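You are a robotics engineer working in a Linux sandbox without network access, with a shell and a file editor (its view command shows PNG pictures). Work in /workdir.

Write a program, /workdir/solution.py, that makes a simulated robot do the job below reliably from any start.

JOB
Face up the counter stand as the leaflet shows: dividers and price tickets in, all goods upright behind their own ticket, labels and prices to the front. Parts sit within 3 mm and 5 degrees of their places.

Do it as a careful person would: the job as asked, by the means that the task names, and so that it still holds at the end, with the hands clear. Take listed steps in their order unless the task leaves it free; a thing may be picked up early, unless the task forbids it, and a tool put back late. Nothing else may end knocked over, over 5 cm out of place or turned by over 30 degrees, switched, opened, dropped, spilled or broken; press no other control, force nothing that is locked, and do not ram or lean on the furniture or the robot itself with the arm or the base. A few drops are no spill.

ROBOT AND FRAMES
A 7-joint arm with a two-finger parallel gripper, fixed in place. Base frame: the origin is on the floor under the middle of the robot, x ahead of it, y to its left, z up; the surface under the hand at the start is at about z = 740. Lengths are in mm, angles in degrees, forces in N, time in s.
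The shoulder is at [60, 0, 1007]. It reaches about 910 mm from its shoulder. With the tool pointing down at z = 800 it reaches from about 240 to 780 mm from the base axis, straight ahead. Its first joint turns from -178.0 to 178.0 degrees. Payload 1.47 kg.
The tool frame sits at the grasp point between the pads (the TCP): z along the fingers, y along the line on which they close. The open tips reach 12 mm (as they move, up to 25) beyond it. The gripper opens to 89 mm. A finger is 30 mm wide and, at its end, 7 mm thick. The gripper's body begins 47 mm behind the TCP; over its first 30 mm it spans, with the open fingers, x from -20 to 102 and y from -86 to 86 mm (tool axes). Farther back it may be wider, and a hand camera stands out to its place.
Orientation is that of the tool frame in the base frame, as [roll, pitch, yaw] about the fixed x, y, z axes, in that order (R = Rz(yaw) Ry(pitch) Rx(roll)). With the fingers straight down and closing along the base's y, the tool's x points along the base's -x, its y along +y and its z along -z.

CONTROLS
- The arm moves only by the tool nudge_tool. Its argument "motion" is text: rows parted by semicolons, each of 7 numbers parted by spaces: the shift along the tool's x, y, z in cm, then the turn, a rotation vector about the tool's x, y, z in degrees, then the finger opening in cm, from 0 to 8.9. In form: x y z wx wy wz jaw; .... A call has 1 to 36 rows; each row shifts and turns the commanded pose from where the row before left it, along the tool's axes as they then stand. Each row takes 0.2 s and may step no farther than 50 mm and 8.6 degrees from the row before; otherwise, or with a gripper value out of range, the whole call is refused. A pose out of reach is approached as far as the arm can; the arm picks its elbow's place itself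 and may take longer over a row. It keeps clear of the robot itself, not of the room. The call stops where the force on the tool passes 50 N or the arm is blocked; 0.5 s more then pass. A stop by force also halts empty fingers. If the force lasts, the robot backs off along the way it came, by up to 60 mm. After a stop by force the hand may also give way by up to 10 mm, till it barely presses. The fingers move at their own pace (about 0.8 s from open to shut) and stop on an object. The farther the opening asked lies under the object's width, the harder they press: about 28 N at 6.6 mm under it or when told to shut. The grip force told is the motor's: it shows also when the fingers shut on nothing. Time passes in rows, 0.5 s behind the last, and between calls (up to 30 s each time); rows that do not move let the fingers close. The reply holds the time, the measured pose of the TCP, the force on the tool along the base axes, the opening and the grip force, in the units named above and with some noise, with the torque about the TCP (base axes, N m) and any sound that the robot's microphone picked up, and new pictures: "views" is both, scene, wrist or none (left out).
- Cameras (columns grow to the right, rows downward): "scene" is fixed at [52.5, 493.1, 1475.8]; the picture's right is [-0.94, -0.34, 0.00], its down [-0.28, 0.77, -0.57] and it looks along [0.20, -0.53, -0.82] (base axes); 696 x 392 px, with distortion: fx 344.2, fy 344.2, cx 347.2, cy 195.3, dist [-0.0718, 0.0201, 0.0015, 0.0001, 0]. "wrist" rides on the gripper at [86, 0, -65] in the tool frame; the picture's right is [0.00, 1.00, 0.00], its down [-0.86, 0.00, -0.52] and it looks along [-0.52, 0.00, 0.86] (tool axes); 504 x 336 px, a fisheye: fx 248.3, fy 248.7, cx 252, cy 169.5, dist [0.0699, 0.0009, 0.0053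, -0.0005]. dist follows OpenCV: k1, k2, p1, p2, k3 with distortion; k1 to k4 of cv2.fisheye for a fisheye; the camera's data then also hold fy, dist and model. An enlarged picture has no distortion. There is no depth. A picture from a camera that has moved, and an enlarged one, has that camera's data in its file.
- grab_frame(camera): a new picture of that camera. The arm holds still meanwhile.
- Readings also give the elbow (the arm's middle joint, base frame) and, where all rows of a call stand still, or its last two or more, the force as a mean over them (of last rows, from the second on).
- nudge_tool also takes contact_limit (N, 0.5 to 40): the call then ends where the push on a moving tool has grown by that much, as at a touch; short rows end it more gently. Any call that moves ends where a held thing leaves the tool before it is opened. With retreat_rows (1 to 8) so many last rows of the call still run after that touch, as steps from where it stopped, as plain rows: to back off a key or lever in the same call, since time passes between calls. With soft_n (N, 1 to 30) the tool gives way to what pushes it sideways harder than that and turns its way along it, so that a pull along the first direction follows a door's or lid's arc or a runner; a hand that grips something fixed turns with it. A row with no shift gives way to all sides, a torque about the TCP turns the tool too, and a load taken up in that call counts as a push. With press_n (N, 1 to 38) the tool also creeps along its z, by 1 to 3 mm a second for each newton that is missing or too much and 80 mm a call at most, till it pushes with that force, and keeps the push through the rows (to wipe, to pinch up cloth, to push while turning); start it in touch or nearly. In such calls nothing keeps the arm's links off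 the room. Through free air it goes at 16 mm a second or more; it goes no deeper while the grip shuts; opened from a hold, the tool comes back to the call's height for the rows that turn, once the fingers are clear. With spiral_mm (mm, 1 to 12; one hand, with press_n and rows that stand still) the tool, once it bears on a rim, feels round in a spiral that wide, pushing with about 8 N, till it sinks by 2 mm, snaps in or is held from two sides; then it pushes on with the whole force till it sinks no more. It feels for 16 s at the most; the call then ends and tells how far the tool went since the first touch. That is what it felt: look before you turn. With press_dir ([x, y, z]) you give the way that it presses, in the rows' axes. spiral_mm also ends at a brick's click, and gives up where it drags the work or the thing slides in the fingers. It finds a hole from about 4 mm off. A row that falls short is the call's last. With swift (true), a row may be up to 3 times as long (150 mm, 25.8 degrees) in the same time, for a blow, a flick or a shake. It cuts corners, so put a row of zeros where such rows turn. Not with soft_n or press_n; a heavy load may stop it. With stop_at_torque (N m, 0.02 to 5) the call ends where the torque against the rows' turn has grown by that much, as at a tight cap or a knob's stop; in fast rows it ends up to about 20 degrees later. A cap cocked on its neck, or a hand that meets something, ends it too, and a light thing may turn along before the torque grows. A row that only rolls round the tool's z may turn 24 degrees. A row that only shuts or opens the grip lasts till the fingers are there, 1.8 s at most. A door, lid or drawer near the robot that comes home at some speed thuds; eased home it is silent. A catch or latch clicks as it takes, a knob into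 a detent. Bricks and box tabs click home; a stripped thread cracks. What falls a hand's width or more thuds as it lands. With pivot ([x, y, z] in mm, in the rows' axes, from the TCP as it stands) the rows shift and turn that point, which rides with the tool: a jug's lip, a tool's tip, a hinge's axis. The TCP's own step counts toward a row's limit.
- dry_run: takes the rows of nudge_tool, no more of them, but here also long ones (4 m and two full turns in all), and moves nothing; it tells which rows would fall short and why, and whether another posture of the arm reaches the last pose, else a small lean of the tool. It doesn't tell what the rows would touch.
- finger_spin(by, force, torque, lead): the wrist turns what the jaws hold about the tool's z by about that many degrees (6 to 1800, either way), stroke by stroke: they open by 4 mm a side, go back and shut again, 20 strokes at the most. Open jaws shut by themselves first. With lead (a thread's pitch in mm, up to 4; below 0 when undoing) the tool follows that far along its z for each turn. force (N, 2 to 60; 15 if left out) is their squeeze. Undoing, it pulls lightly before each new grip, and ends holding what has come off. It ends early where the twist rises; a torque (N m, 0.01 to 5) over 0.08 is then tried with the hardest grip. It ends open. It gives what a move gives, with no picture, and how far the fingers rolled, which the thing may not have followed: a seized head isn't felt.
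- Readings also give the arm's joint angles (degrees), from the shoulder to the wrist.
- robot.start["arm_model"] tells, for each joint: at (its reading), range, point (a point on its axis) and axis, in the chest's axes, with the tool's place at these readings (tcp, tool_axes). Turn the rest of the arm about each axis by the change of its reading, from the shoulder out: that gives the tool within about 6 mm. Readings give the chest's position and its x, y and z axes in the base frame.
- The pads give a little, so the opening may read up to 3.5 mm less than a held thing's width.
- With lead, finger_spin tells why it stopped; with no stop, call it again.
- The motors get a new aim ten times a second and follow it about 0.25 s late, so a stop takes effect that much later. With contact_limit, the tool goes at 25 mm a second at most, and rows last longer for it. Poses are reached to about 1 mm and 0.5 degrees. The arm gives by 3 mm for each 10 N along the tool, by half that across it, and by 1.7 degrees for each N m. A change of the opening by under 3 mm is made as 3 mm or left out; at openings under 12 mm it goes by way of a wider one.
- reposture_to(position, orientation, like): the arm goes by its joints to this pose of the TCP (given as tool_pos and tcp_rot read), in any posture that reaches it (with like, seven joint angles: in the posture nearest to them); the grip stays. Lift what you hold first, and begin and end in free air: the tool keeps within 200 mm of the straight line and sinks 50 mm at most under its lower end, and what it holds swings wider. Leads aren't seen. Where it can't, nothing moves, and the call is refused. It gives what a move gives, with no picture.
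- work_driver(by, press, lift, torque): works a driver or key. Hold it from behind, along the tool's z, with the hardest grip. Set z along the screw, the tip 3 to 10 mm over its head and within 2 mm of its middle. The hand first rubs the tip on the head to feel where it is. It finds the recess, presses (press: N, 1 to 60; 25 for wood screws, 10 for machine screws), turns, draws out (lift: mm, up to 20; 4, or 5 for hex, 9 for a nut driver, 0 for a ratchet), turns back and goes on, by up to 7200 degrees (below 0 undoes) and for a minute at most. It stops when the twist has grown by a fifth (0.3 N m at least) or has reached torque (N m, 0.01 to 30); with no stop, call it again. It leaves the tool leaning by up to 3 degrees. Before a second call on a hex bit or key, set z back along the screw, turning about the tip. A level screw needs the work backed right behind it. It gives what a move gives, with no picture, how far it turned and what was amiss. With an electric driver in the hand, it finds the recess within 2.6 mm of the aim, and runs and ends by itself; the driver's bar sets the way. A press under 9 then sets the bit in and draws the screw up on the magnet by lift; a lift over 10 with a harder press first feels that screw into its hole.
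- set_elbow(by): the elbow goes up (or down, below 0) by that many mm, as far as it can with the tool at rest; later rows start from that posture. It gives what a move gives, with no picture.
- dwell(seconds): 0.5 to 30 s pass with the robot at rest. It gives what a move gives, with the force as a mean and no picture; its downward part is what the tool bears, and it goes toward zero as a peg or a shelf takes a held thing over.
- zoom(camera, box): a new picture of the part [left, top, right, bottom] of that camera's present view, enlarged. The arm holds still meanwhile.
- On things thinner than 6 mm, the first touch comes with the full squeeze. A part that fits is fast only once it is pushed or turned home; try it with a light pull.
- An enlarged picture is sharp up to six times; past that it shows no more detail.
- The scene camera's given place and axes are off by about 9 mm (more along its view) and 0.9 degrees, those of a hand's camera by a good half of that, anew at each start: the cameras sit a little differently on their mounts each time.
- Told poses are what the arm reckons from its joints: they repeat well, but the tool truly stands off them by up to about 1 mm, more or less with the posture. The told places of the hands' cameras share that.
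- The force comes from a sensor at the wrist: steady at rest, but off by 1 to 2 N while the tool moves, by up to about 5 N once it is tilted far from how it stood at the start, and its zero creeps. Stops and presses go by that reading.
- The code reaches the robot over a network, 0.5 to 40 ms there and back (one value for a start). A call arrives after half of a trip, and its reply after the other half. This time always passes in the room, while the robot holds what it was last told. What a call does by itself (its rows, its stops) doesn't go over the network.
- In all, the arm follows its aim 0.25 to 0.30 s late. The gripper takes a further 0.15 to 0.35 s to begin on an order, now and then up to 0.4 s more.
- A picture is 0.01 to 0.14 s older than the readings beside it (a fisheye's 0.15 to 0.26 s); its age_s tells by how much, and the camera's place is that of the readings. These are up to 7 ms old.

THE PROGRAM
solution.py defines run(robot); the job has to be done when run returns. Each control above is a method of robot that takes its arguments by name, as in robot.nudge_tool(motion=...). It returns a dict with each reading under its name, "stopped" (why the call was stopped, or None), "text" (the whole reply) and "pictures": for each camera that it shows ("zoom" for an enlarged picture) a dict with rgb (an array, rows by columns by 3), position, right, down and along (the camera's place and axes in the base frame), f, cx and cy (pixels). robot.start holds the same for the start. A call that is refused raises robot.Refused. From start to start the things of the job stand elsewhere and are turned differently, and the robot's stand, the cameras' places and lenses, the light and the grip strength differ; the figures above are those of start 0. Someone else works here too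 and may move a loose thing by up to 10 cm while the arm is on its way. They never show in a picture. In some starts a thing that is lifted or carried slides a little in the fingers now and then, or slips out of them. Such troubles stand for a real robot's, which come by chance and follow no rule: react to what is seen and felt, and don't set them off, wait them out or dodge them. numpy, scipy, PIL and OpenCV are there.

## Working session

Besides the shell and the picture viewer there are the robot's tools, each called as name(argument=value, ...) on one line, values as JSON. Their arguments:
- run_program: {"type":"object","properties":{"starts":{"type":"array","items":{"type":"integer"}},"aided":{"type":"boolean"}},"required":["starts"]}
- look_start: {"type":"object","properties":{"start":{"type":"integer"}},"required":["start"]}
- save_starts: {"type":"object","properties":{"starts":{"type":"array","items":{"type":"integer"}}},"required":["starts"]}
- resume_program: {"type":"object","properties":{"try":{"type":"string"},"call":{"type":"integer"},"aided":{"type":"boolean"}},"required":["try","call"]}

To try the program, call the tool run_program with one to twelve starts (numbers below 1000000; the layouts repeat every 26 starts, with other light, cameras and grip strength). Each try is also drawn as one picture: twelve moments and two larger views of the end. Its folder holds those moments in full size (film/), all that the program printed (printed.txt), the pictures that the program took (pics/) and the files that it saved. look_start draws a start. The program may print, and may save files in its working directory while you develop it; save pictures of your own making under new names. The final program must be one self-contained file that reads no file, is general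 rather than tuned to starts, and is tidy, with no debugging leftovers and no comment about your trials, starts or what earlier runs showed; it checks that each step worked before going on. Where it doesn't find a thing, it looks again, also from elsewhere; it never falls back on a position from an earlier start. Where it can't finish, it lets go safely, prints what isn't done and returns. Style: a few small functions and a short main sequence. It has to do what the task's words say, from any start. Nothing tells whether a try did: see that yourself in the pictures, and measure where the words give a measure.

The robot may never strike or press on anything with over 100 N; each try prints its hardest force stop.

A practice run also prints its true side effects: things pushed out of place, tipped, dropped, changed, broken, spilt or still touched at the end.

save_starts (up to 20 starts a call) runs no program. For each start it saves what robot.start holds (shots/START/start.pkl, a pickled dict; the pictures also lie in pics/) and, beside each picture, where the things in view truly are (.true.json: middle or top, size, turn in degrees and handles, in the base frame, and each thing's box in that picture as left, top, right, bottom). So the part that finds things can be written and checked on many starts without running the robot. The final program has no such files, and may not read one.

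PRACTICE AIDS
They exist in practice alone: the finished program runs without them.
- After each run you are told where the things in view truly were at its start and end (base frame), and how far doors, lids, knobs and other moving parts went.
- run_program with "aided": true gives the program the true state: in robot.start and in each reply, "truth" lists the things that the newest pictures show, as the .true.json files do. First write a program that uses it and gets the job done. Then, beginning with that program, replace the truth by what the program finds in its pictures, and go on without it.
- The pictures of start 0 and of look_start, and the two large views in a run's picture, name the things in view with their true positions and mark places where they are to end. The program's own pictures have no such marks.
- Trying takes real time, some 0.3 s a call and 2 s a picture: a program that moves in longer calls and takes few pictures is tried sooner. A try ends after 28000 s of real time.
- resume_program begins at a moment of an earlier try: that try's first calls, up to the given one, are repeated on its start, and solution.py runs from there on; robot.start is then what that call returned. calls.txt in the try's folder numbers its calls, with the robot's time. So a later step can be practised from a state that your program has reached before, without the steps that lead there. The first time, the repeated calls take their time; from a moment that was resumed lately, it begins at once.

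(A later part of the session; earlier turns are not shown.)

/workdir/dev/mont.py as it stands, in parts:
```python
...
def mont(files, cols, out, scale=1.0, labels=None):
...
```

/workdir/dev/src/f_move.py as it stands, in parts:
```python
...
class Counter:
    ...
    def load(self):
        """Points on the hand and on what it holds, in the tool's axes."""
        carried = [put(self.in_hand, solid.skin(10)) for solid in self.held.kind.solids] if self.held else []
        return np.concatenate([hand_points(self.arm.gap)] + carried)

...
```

View /workdir/dev/a.png

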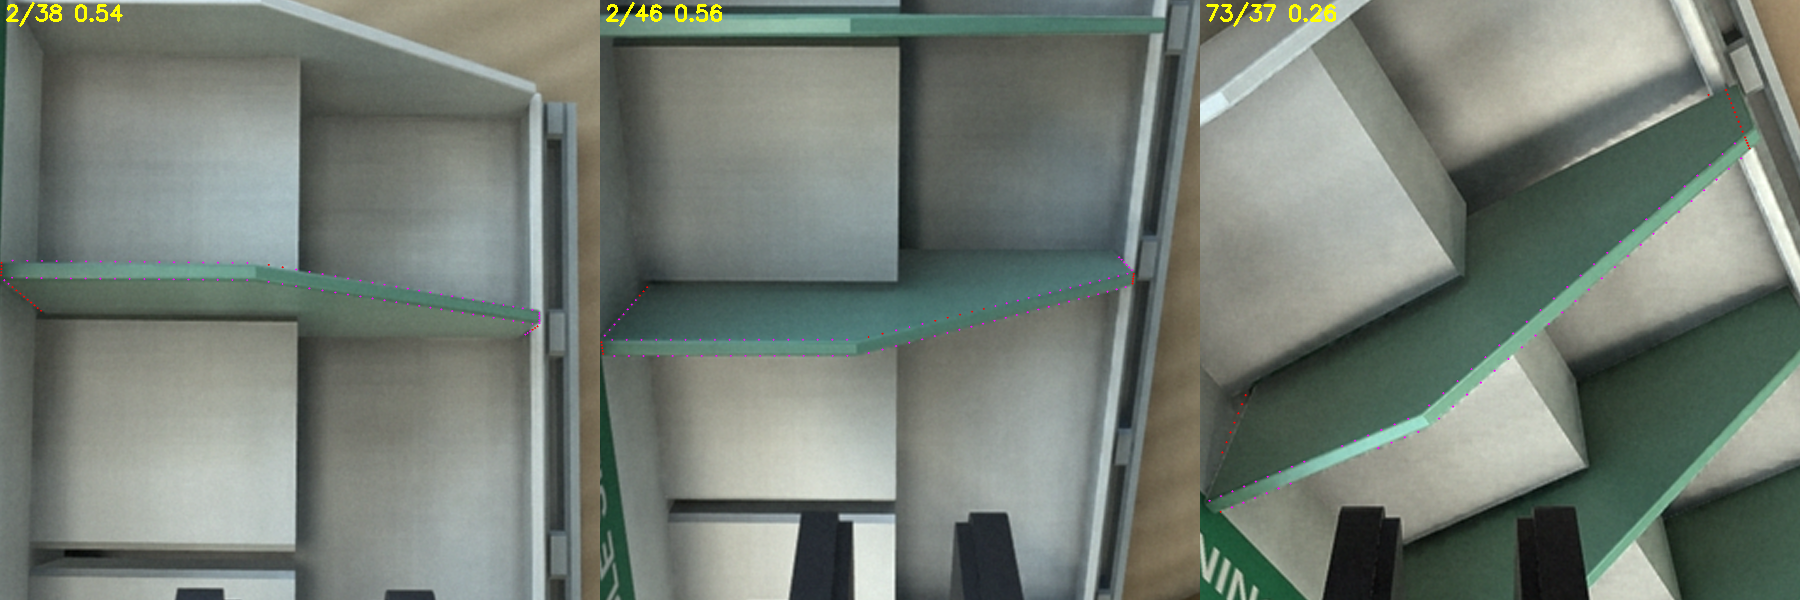

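```bash
cd /workdir/dev; python - <<'E'
from t_yaw import *
A=[]
for run,start in ((39,2),(39,98),(39,78)):
    L=load(run,start)
    print([(n,p[:2,3].round().tolist()) for n,p in L[0]['survey'] if 'ticket' in n])
    A+=[np.clip(L[i]['rgb'][...,::-1],0,255).astype(np.uint8) for i in range(2,6)]
mont(A,4,'a.png',0.95,list(range(12)))
E
```

```text
[('soy sauce ticket', [450.0, 340.0]), ('vinegar ticket', [418.0, 800.0]), ('sugar ticket', [3.0, 595.0]), ('salt ticket', [398.0, 393.0])]
[('soy sauce ticket', [365.0, -62.0]), ('vinegar ticket', [304.0, 11.0]), ('sugar ticket', [305.0, -63.0]), ('salt ticket', [364.0, 11.0])]
[('soy sauce ticket', [372.0, 32.0]), ('vinegar ticket', [306.0, 101.0]), ('sugar ticket', [312.0, 28.0]), ('salt ticket', [366.0, 106.0])]
```

View /workdir/dev/a.png

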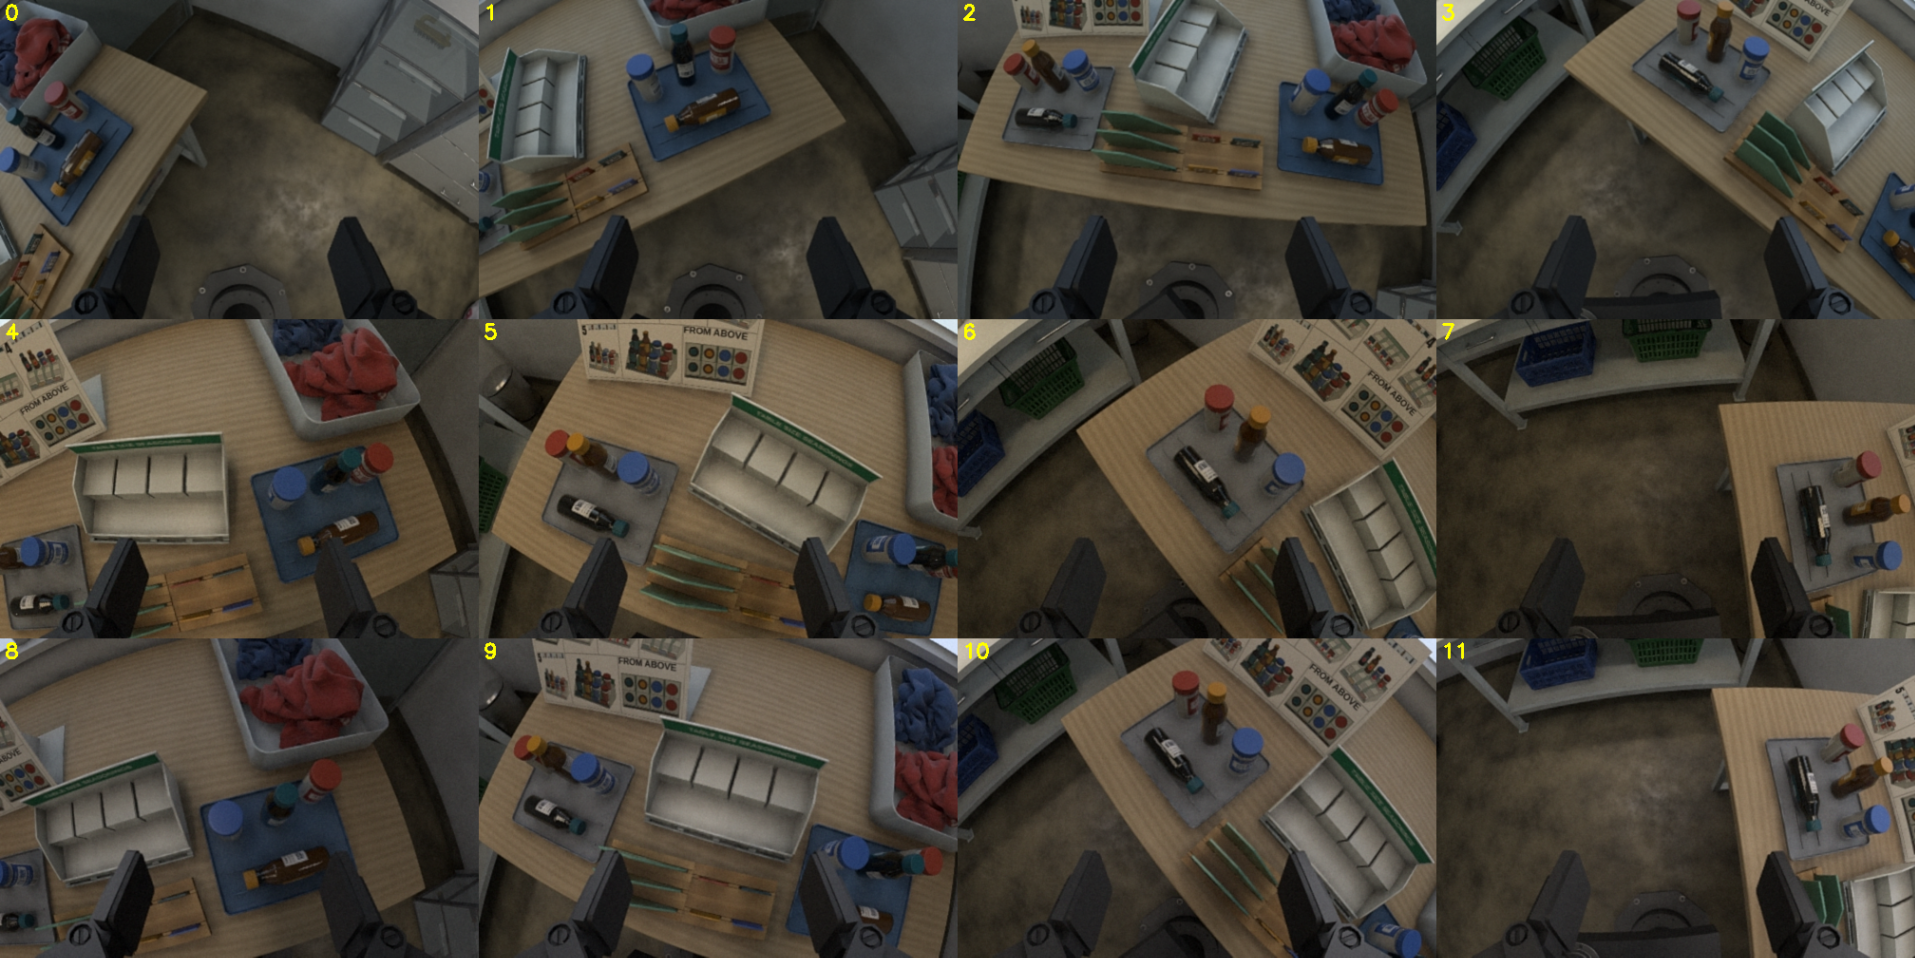

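```bash
cd /workdir/dev; python - <<'E'
import cv2,pickle,numpy as np
ims=[]
for n in (0,20):
    s=pickle.load(open(f'/workdir/shots/{n}/start.pkl','rb')); p=s['pictures']['scene']; im=cv2.resize(p['rgb'][...,::-1].astype(np.uint8),None,fx=1.4,fy=1.4,interpolation=cv2.INTER_CUBIC); ims.append(im)
    print(n,p['position'],p['along'])
cv2.imwrite('a.png',np.hstack(ims))
E
```

```text
0 [  52.5  493.1 1475.8] [ 0.1954 -0.5327 -0.8234]
20 [ 223.4  493.2 1476.1] [ 0.2647 -0.5284 -0.8066]
```

View /workdir/dev/a.png

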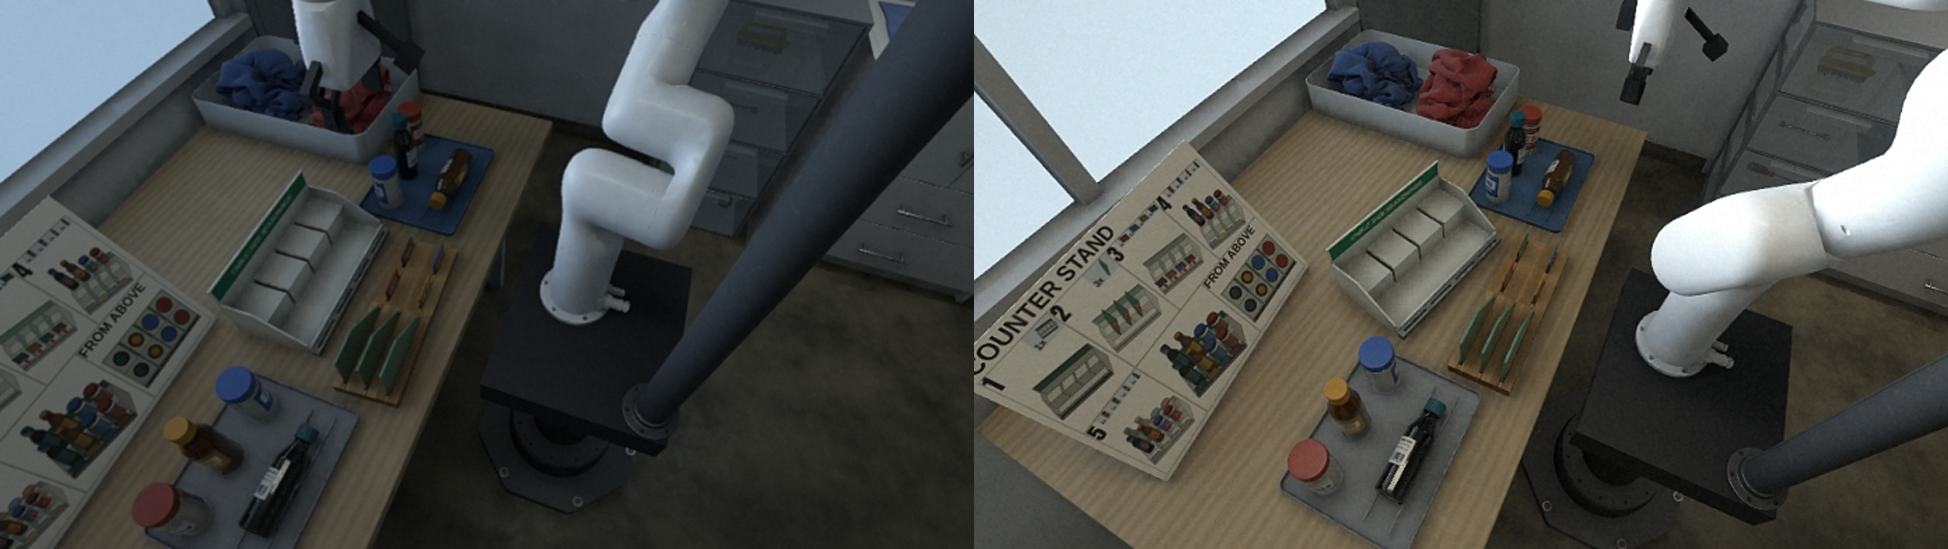

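```bash
cd /workdir/dev; wc -l src/*.py; cat src/a_geom.py src/b_view.py src/c_arm.py
```

```text
  159 src/a_geom.py
  189 src/b_view.py
  220 src/c_arm.py
  198 src/d_kinds.py
  215 src/e_find.py
  133 src/f_move.py
   90 src/g_survey.py
  230 src/h_hand.py
  166 src/i_job.py
 1600 total
import collections
import contextlib
import copy
import dataclasses
import functools
import itertools

import cv2
import numpy as np
from scipy import ndimage, optimize, spatial
from scipy.spatial.transform import Rotation

# ---------------------------------------------------------------- geometry

X, Y, Z = np.eye(3)
inverse = np.linalg.inv


def unit(v):
    v = np.asarray(v, float)
    return v / np.maximum(np.linalg.norm(v, axis=-1, keepdims=True), 1e-9)


def frame(origin=(0, 0, 0), axes=None):
    pose = np.eye(4)
    pose[:3, 3] = origin
    if axes is not None:
        pose[:3, :3] = axes
    return pose


def turn(axis, degrees):
    return frame(axes=cv2.Rodrigues(np.radians(degrees) * np.asarray(axis, float))[0])


def flat(x, y, z, yaw):
    return frame((x, y, z)) @ turn(Z, yaw)


def small(step):
    """The pose for a shift (mm) and a rotation vector (degrees)."""
    return frame(step[:3], cv2.Rodrigues(np.radians(step[3:6]))[0])


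def step_between(a, b):
    """The shift and rotation vector, in the axes of pose a, that lead to pose b."""
    change = inverse(a) @ b
    return np.r_[change[:3, 3], Rotation.from_matrix(change[:3, :3]).as_rotvec(degrees=True)]


def apart(a, b):
    """Distance (mm) and angle (degrees) between two poses."""
    step = step_between(a, b)
    return np.linalg.norm(step[:3]), np.linalg.norm(step[3:])


def put(pose, points):
    """Points given in a pose's axes, in the axes that the pose is given in."""
    return np.asarray(points, float) @ pose[:3, :3].T + pose[:3, 3]


def put_each(poses, points):
    return points @ poses[:, :3, :3].transpose(0, 2, 1) + poses[:, None, :3, 3]


def heading(vector):
    return np.degrees(np.arctan2(vector[1], vector[0]))


def toward(degrees):
    angle = np.radians(degrees)
    return np.stack([np.cos(angle), np.sin(angle), 0 * angle], -1)


def wrap(degrees):
    return (degrees + 180) % 360 - 180


def grid(*axes):
    return np.stack(np.meshgrid(*axes, indexing="ij"), -1).reshape(-1, len(axes)).astype(float)


def row_of_points(a, b, *extras):
    """Rows for points from a to b: the place, the direction from a to b, and the extras."""
    a, b = np.asarray(a, float), np.asarray(b, float)
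    length = np.linalg.norm(b - a)
    count = int(np.clip(length ** 0.7, 1 if length < 2.7 else 5, 24))
    points = a + np.outer((np.arange(count) + 0.75) / (count + 0.5), b - a)
    return np.c_[points, np.tile(np.concatenate([unit(b - a), *extras]), (count, 1))]


class Solid:
    """A convex body, given by its corners."""

    def __init__(self, corners):
        hull = spatial.ConvexHull(np.asarray(corners, float))
        self.triangles = hull.points[hull.simplices]
        self.planes = np.unique(hull.equations.round(5), axis=0)
        self.hull = hull

    def rims(self):
        """Rows for points along the edges: place, direction, and the normals of the two faces that meet."""
        rows, normals = [], self.hull.equations[:, :3]
        for face, (corners, neighbours) in enumerate(zip(self.triangles, self.hull.neighbors)):
            for k, other in enumerate(neighbours):
                if other > face and normals[face] @ normals[other] < 0.9999:
                    rows.append(row_of_points(corners[k - 1], corners[k - 2], normals[face], normals[other]))
        return np.concatenate(rows)

    @functools.cache
    def skin(self, spacing):
        """Points spread over the surface."""
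        points = []
        for corners in self.triangles:
            steps = int(np.ptp(corners, axis=0).max() / spacing * 1.5) + 1
            mix = grid(range(steps + 1), range(steps + 1)) / steps
            points.append(np.c_[mix, 1 - mix.sum(1)][mix.sum(1) < 1.001] @ corners)
        points = np.concatenate([self.triangles.reshape(-1, 3)] + points)
        return points[np.unique((points / spacing).round(), axis=0, return_index=True)[1]]

    def depth(self, points):
        """How far the points lie outside of the body (below zero: inside)."""
        return (points @ self.planes[:, :3].T + self.planes[:, 3]).max(-1)

    def hides(self, points, eye, grow):
        """Whether the body, grown by a margin, stands between each point and the eye."""
        start = points @ self.planes[:, :3].T + self.planes[:, 3] - grow
        end = self.planes[:, :3] @ eye + self.planes[:, 3] - grow
        cross = start / np.where(np.abs(start - end) < 1e-9, 1e-9, start - end)
        enter = np.where((start > 0) & (end <= 0), cross, 0).max(1)
        leave = np.where((start <= 0) & (end > 0), cross, 1).min(1)
        return (enter < leave) & ~((start > 0) & (end > 0)).any(1)


def box(xs, ys, zs):
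    return Solid(grid(xs, ys, zs))


def slab(xs, outline):
    """A prism along x with an outline of (y, z) corners."""
    return Solid([(x, y, z) for x in xs for y, z in outline])


def lathe(outline, step=20):
    """A convex body of revolution about z with an outline of (radius, z) corners."""
    return Solid([r * way + z * Z for r, z in outline for way in toward(np.arange(0, 360, step))])


def clearance(points, bodies):
    """For each set of points, its least distance (up to 40 mm) from the (pose, solids) bodies."""
    least = np.full(points.shape[:-1], 40.0)
    for pose, solids in bodies:
        local = put(inverse(pose), points)
        corners = np.concatenate([solid.triangles.reshape(-1, 3) for solid in solids])
        near = ((local > corners.min(0) - 40) & (local < corners.max(0) + 40)).all(-1)
        for solid in solids if near.any() else ():
            least[near] = np.minimum(least[near], solid.depth(local[near]))
    return least.min(-1)
# ---------------------------------------------------------------- pictures

CAMERA = frame((86.2, -0.2, -64.4), np.c_[Y, unit((-0.8558, 0, -0.5173)), unit((-0.5173, 0, 0.8558))])


class View:
    """A picture of the hand's camera. `told` is the camera's pose as the robot reports it."""

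    def __init__(self, picture, mount, gap):
        rgb = picture["rgb"].astype(np.float32)
        self.log = np.log(cv2.GaussianBlur(rgb, (0, 0), 0.7) + 0.06 * rgb.mean() + 1)
        self.size = np.array(rgb.shape[1::-1])
        self.f = np.array([picture["f"], picture.get("fy", picture["f"])])
        self.centre = np.array([picture["cx"], picture["cy"]])
        self.dist = picture.get("dist")
        axes = Rotation.from_matrix(np.c_[picture["right"], picture["down"], picture["along"]])
        self.told = frame(picture["position"], axes.as_matrix())
        self.tool = self.told @ inverse(CAMERA)
        self.camera = self.told @ mount
        self.gap = gap

    @property
    def eye(self):
        return self.camera[:3, 3]

    def standing_out(self):
        """For each pixel, from 0 to 1, how much it differs from its wider surroundings."""
        around = cv2.medianBlur(np.clip(self.log * 45, 0, 255).astype(np.uint8), 2 * int(min(self.f[0] / 7, 120)) + 1)
        return np.clip(np.linalg.norm(self.log - around / 45, axis=2) / 0.25, 0, 1)

    def pixels(self, points, camera=None):
        local = put(inverse(self.camera if camera is None else camera), points)
        if self.dist is None:
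            return local[..., :2] / np.maximum(local[..., 2:], 1e-3) * self.f + self.centre
        radius = np.linalg.norm(local[..., :2], axis=-1, keepdims=True) + 1e-9
        angle = np.minimum(np.arctan2(radius, local[..., 2:]), 1.6)
        bent = angle * np.polyval([*self.dist[::-1], 1], angle ** 2)
        return local[..., :2] / radius * bent * self.f + self.centre

    def inside(self, pixels, border=2):
        return ((pixels >= border) & (pixels <= self.size - 1 - border)).all(-1)

    def px_per_mm(self, points):
        return self.f[0] / np.linalg.norm(points - self.eye, axis=-1)


def sample(image, pixels):
    """The image's values at an array of pixel positions."""
    rows = pixels.reshape(-1, 2).astype(np.float32)
    padded = np.zeros((-(-len(rows) // 1024) * 1024 or 1024, 2), np.float32)
    padded[:len(rows)] = rows
    values = cv2.remap(image, padded.reshape(-1, 1024, 2), None, cv2.INTER_LINEAR,
                       borderMode=cv2.BORDER_REPLICATE)
    return values.reshape(len(padded), -1)[:len(rows)].reshape(pixels.shape[:-1] + image.shape[2:])


def hidden(points, eye, bodies, grow):
    """Which points are out of sight behind any of the (pose, solids) bodies."""
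    near = points + unit(eye - points) * 0.7
    out = np.zeros(len(points), bool)
    for pose, solids in bodies:
        back = inverse(pose)
        local, local_eye = put(back, near), put(back, eye)
        for solid in solids:
            out |= solid.hides(local, local_eye, grow)
    return out


# ---------------------------------------------------------------- fitting models to edges
# An edge point is a row of 12 numbers: its place, the edge's direction, a direction across the edge,
# and how the colour changes that way (zeros where any change will do).

ANY, LIGHTER, DARKER = np.zeros(3), np.ones(3), -np.ones(3)


def edge(a, b, across, change):
    return row_of_points(a, b, across, unit(change))


def outline(solid, eye, change, creases=True):
    """The edges that a convex solid shows; `change` is the colour's change outward at its silhouette."""
    rims = solid.rims
    first, second = ((unit(eye - rims[:, :3]) * rims[:, k:k + 3]).sum(1) > 0.07 for k in (6, 9))
    sharp = creases & ((rims[:, 6:9] * rims[:, 9:]).sum(1) < 0.7)
    rows = np.c_[rims[:, :6], unit(rims[:, 6:9] + rims[:, 9:]), np.outer(first != second, unit(change))]
    return rows[(first != second) | (first & sharp)]


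def moved(pose, edges):
    return np.c_[put(pose, edges[:, :3]), edges[:, 3:6] @ pose[:3, :3].T, edges[:, 6:9] @ pose[:3, :3].T, edges[:, 9:]]


def mirrored(edges):
    return np.r_[edges, edges * np.r_[np.tile([-1, 1, 1], 3), np.ones(3)]]


def edge_strength(view, pixels, normal, offsets, change):
    """How strongly the picture shows each edge at offsets (pixels) along its normal."""
    line = pixels[:, None] + offsets[..., None] * normal[:, None]
    along = normal[:, None, ::-1] * (1, -1)
    half = np.maximum(offsets[:, 1] - offsets[:, 0], 1.0)[:, None, None] * normal[:, None]
    slope = np.mean([sample(view.log, line + half + k * along) - sample(view.log, line - half + k * along)
                     for k in (-3, -1, 1, 3)], 0)
    signed = np.where(change.any(1)[:, None], (slope * change[:, None]).sum(2), np.inf)
    return np.minimum(2 * signed, np.linalg.norm(slope, axis=2)) * view.inside(line, 3)


def probe(view, edges, pose, nudged, reach, count=41):
    """Look across the edges, `reach` mm each way.

    Returns for each edge point the offsets looked at (mm), the edge's strength there,
    and how far the edge shifts when the pose changes to each of the nudged ones."""
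    points = put(pose, edges[:, :3])
    pixels, scale = view.pixels(points), view.px_per_mm(points)[:, None]
    normal = unit(view.pixels(put(pose, edges[:, :3] + 0.2 * edges[:, 3:6])) - pixels)[:, ::-1] * (1, -1)
    across = view.pixels(put(pose, edges[:, :3] + 0.2 * edges[:, 6:9])) - pixels
    normal *= np.where((normal * across).sum(1) < 0, -1, 1)[:, None]
    offsets = np.maximum(reach, 2.7 / scale) * np.linspace(-1, 1, count)
    shifts = ((view.pixels(put_each(nudged, edges[:, :3])) - pixels) * normal).sum(2).T / scale
    return offsets, edge_strength(view, pixels, normal, offsets * scale, edges[:, 9:]), shifts


def merits(offsets, strength, shifts):
    """For each edge point and each of its shifts, how well the picture shows an edge there."""
    merit = ndimage.maximum_filter1d(np.sqrt(np.clip(strength - 0.03, 0, 0.3)), 3, axis=1)
    merit = np.pad(ndimage.gaussian_filter1d(merit, 1.0, axis=1), ((0, 0), (1, 1)), "mean")
    index = (shifts / offsets[:, -1:] + 1) * (offsets.shape[1] // 2) + 1.5
    return np.take_along_axis(merit, np.clip(index, 0, offsets.shape[1] + 1).astype(int), 1)


def vote(offsets, strength, slopes, spread, reach):
    """Of many steps tried, the one that lays the most edges on edges of the picture."""
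    sizes = np.minimum(spread, 0.8 * reach / (np.percentile(np.abs(slopes), 80, axis=0) + 1e-6))
    tries = np.random.default_rng(0).uniform(-1, 1, (5000, len(sizes)))
    some = slice(None, None, len(slopes) // 400 + 1)
    merit = merits(offsets[some], strength[some], slopes[some] @ (tries * sizes).T).mean(0)
    return sizes * tries[(merit * (1 - 0.1 * (tries ** 2).mean(1))).argmax()]


def peaks(offsets, strength):
    """The offset of the likeliest edge in each row, and a weight from 0 to 1."""
    inner = strength[:, 1:-1]
    tops = (inner >= strength[:, :-2]) & (inner > strength[:, 2:]) & (inner > 0.04)
    merit = tops * np.sqrt(np.abs(inner)) * (1 - 0.5 * np.linspace(-1, 1, inner.shape[1]) ** 2)
    rows, best = np.arange(len(inner)), merit.argmax(1) + 1
    before, here, after = (strength[rows, best + k] for k in (-1, 0, 1))
    between = np.clip(0.5 * (before - after) / np.minimum(before + after - 2 * here, -1e-6), -0.5, 0.5)
    return offsets[rows, best] + between * offsets[:, -1] / 20, np.clip(here / 0.2, 0, 1) * tops.any(1)


def settle(miss, weight, slopes, state, spread, scale):
    """The step that best takes up the misses (mm), and what is left of them. Outliers count for little.

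    Blur makes all things look a little thicker or thinner, which is solved for on the side."""
    slopes, state, spread = np.c_[slopes, scale], np.r_[state, 0], np.r_[spread, 2]
    trust = min(1.0, 100 / max(weight.sum(), 1)) / np.maximum(scale, 0.3) ** 2
    step = np.zeros(len(state))
    for _ in range(6):
        pull = trust * weight / (1 + ((miss - slopes @ step) / scale) ** 2)
        normal = slopes.T @ (slopes * pull[:, None]) + np.diag((spread / 2) ** -2.0)
        step = np.linalg.solve(normal, slopes.T @ (pull * miss) - state / (spread / 2) ** 2)
    return step[:-1], miss - slopes @ step


def align(edges_in, views, poses_for, spread, reach):
    """Fit unknowns, each within about its spread, so that a model's edges lie on those of the pictures.

    poses_for(unknowns) gives the model's pose for each view and edges_in(view, pose) its edges in sight.
    The first three unknowns are a shift. Returns them all, and the support: the share of the edges
    that bear the shift out, along its worst axis."""
    spread, state = np.asarray(spread, float), np.zeros(len(spread))
    for reach in [r for r in (reach, reach / 2.5) if r > 2.5] + [2.5, 1.5, 1.0, 0.8]:
        nudged = np.array([poses_for(state + 0.01 * d) for d in np.eye(len(state))])
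        probes = [probe(view, edges, pose, nudged[:, i], reach)
                  for i, (view, pose) in enumerate(zip(views, poses_for(state)))
                  if len(edges := edges_in(view, pose))]
        if sum(len(found[0]) for found in probes) < 12:
            return state, 0.0
        offsets, strength, shifts = map(np.concatenate, zip(*probes))
        miss, weight = peaks(offsets, strength)
        if reach > 2.5:
            state = state + vote(offsets, strength, shifts / 0.01, spread, reach)
        else:
            step, miss = settle(miss, weight, shifts / 0.01, state, spread, offsets[:, -1] / 4)
            state = state + step
    found = (weight > 0.25) & (np.abs(miss) < offsets[:, -1] * 0.45)
    bearing = (shifts[:, :3 if spread[2] > 2.9 else 2] / 0.01) ** 2 + 6 / len(found)
    return state, (found @ bearing / bearing.sum(0)).min()
# ---------------------------------------------------------------- the arm

OPEN = 89.0
MAST = (-100, 180)  # The robot's own camera mast stands behind its shoulder.
HAND_BODY = [Solid(np.r_[grid((-22, 22), (-53, 53), [-47]), grid((-36, 36), (-53, 53), (-90, -150))]),
             box((-62, -30), (-25, 25), (-133, -82)),
             lathe([(50, -150), (50, -300)]),
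             Solid(np.r_[grid((77, 102), (-15, 15), [-52]), grid((75, 118), (-15, 15), (-75, -110))]),
             box((30, 90), (-6, 6), (-150, -95))]


class Trouble(Exception):
    """A step did not work out; the job goes on from a new look at things."""


class Lost(Trouble):
    """A thing is not where it was thought to be."""

    def __init__(self, thing):
        super().__init__(f"the {thing.kind.name} is not where it was")
        self.thing = thing


class Missing(Trouble):
    """A thing was looked for everywhere in vain."""


class TooFar(Trouble):
    """A place in the stand is beyond the arm's reach."""


def tip_reach(gap):
    """How far the finger tips reach beyond the TCP at this opening."""
    return np.sqrt(55 ** 2 - (gap / 2 - 10) ** 2) - 29.8


@functools.cache
def fingers(gap):
    """The fingers and their links at an opening, in the tool's axes."""
    pad, tip = gap / 2, tip_reach(gap)
    elbow = (53 + 0.4 * gap, -36 - 0.0042 * gap ** 2)
    outlines = [(15.5, [(pad, tip), (pad + 7, tip), (pad + 7, tip - 40), (pad, tip - 40)]),
                (12, [(pad + 7, tip - 8), (pad + 14, tip - 8), (pad + 17, tip - 55), (pad + 3, tip - 55)]),
                (15, [(pad + 17, tip - 44), elbow, (elbow[0], elbow[1] - 14), (20, -60), (pad + 3, tip - 44)])]
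    return [slab((-half, half), [(side * y, z) for y, z in outline]) for half, outline in outlines for side in (1, -1)]


@functools.cache
def hand_points(gap):
    return np.concatenate([s.skin(7) for s in fingers(gap)] + [s.skin(16) for s in HAND_BODY])


def hand_pose(position, camera_side, lean=0.0):
    """The fingers point down, the camera is toward the heading `camera_side`, and the hand leans that way."""
    return flat(*position, camera_side) @ turn(X, 180) @ turn(Y, -lean)


def look_pose(target, camera_side, lean, distance):
    """The tool's pose that has the camera look at a point, over the fingers, from a distance."""
    pose = hand_pose((0, 0, 0), camera_side, lean)
    return frame(target - put(pose @ CAMERA, unit((0, -0.12, 1)) * distance)) @ pose


class Kinematics:
    """Forward and inverse kinematics for many postures at once; angles in degrees."""

    def __init__(self, start):
        model, chest = start["arm_model"], np.array(start["chest axes"])
        self.rest, self.limits = np.array(model["at"]), np.array(model["range"])
        self.points = np.array(model["point"]) @ chest + start["chest position"]
        self.axes = unit(np.array(model["axis"]) @ chest)
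        self.tool = measured_pose(start)
        self.shoulder = self.points[1]

    def forward(self, joints):
        """The tool's poses, and a point on each joint's axis with its direction."""
        pose = np.tile(np.eye(4), (len(joints), 1, 1))
        points, axes = [], []
        for point, axis, angle in zip(self.points, self.axes, np.radians(joints - self.rest).T):
            points.append(pose[:, :3, :3] @ point + pose[:, :3, 3])
            axes.append(pose[:, :3, :3] @ axis)
            link = np.tile(np.eye(4), (len(joints), 1, 1))
            link[:, :3, :3] = Rotation.from_rotvec(np.outer(angle, axis)).as_matrix()
            link[:, :3, 3] = point - link[:, :3, :3] @ point
            pose = pose @ link
        return pose @ self.tool, np.stack(points, 1), np.stack(axes, 1)

    def elbow_room(self, joints):
        """How far the elbow keeps from the mast."""
        return np.linalg.norm(self.forward(joints)[1][:, 2:4, :2] - MAST, axis=2).min(1) - 90

    def solve(self, goals, near=None):
        """Elbow-up postures for the goals (reached from `near`, if given), and which of them are usable."""
        goals = np.asarray(goals).reshape(-1, 4, 4)
        joints = np.tile([0.0, 10, 0, 100, 0, 70, 0], (len(goals), 1))
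        joints[:, 0] = heading((goals[:, :3, 3] - self.shoulder).T)
        joints[:, 6] = wrap(joints[:, 0] - heading(goals[:, :3, 1].T) - 90)
        if near is not None:
            joints[:] = near
        for count in range(36):
            poses, points, axes = self.forward(joints)
            twist = Rotation.from_matrix(goals[:, :3, :3] @ poses[:, :3, :3].transpose(0, 2, 1)).as_rotvec()
            miss = np.c_[(goals[:, :3, 3] - poses[:, :3, 3]) / 300, twist]
            slopes = np.concatenate([np.cross(axes, poses[:, None, :3, 3] - points) / 300, axes], 2)
            liking = np.zeros_like(joints)
            if near is None and count < 30:
                liking[:, 2] = -0.25 * joints[:, 2]
                liking[:, 6] = -2.0 * (count > 8) * (joints[:, 6] - np.clip(joints[:, 6], -150, 150))
            wanted = miss - np.einsum("nji,nj->ni", slopes, np.radians(liking))
            gain = np.linalg.solve(slopes.transpose(0, 2, 1) @ slopes + 1e-3 * np.eye(6), wanted[..., None])
            step = liking + np.degrees(slopes @ gain)[..., 0]
            joints += step * np.minimum(1, 25 / (np.abs(step).max(1, keepdims=True) + 1e-9))
            joints[:, 3] = np.maximum(joints[:, 3], 30)
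            if near is None:
                joints[:, 6] = wrap(joints[:, 6])
        free = ((joints > self.limits[:, 0] + 3) & (joints < self.limits[:, 1] - 3)).all(1)
        steady = (joints[:, 3] > 36) & (np.abs(joints[:, 5]) > 12)
        return joints, free & steady & (np.abs(miss).max(1) < 2e-3) & (self.elbow_room(joints) > 15)


def strain(joints):
    """How awkward postures are: a swung-out elbow, a stretched arm, or a wrist near its stops."""
    return (np.abs(joints[:, 2]) / 30 + np.maximum(np.abs(joints[:, 6]) - 150, 0) / 15
            + np.maximum(55 - joints[:, 3], 0) / 12 + np.maximum(joints[:, 3] - 155, 0) / 10
            + np.maximum(30 - joints[:, 5], 0) / 10 + np.maximum(np.abs(joints[:, 4]) - 90, 0) / 30)


def measured_pose(reading):
    return frame(reading["tool_pos"], Rotation.from_euler("xyz", reading["tcp_rot"], degrees=True).as_matrix())


class Arm:
    """Moves the tool and takes pictures."""

    def __init__(self, robot):
        self.robot, self.reading = robot, robot.start
        self.kinematics = Kinematics(robot.start)
        self.jaw = OPEN
        self.mount = np.eye(4)
        self.wide = View(robot.start["pictures"]["wrist"], self.mount, self.gap)

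    @property
    def pose(self):
        return measured_pose(self.reading)

    @property
    def gap(self):
        return round(self.reading["finger_gap"])

    @property
    def joints(self):
        return np.array(self.reading["joint angles"])

    @property
    def force(self):
        return np.array(self.reading["wrist_force"])

    def call(self, control, **arguments):
        try:
            return getattr(self.robot, control)(**arguments)
        except self.robot.Refused as refusal:
            raise Trouble(f"the robot refused {control}: {refusal}") from refusal

    def send(self, steps, **options):
        """Run steps (mm and degrees, in the tool's axes), then let the arm come to rest."""
        steps = list(steps) + [np.zeros(6)] * 2
        for first in range(0, len(steps), 36):
            rows = [np.r_[step[:3] / 10, step[3:], self.jaw / 10] for step in steps[first:first + 36]]
            motion = "; ".join(" ".join(f"{value:.4f}" for value in row) for row in rows)
            self.reading = self.call("nudge_tool", motion=motion, **options)
            if self.reading["stopped"]:
                return False
        return True

    def glide(self, *goals, stride=25.0, **options):
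        """Go straight from pose to pose, `stride` mm a row. Returns whether nothing stopped the move."""
        stations = [self.pose]
        for goal in goals:
            start, whole = stations[-1], step_between(stations[-1], goal)
            count = int(max(np.linalg.norm(whole[:3]) / stride, np.linalg.norm(whole[3:]) / 6)) + 1
            stations += [start @ small(whole * k / count) for k in range(1, count + 1)]
        return self.send([step_between(a, b) for a, b in itertools.pairwise(stations)], **options)

    def set_jaw(self, opening):
        self.jaw = float(np.clip(opening, 0, OPEN))
        self.send([np.zeros(6)] * (3 + int(abs(self.jaw - self.gap) / 25)))

    def raise_elbow(self):
        with contextlib.suppress(Trouble):
            self.reading = self.call("set_elbow", by=300)

    def swing(self, joints, leg=50.0):
        """Go by the joints to a posture, in legs of so many degrees, or shorter ones where these are refused."""
        start = self.joints
        legs = int((np.abs(joints - start) * (1, 1, 1, 1, 1, 1, 0.62)).max() / leg) + 1
        for posture in np.linspace(start, joints, legs + 1)[1:]:
            goal = self.kinematics.forward(posture[None])[0][0]
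            orientation = Rotation.from_matrix(goal[:3, :3]).as_euler("xyz", degrees=True)
            try:
                self.reading = self.call("reposture_to", position=goal[:3, 3].tolist(),
                                         orientation=orientation.tolist(), like=posture.tolist())
            except Trouble:
                if leg < 10:
                    raise
                return self.swing(joints, leg / 2.5)
            self.check()

    def check(self):
        if self.reading["stopped"]:
            raise Trouble(f"a move was stopped: {self.reading['stopped']}")

    def snap(self, points=None):
        """A picture of the whole view, or an enlarged one of the part that holds these points."""
        if points is None:
            return View(self.call("grab_frame", camera="wrist")["pictures"]["wrist"], self.mount, self.gap)
        pixels = self.wide.pixels(points, self.pose @ CAMERA @ self.mount)
        size = self.wide.size
        low, high = np.clip(pixels.min(0) - 6, 0, size - 40), np.clip(pixels.max(0) + 6, 40, size)
        corners = np.r_[low, np.maximum(high, low + 40)].astype(int).tolist()
        return View(self.call("zoom", camera="wrist", box=corners)["pictures"]["zoom"], self.mount, self.gap)
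```

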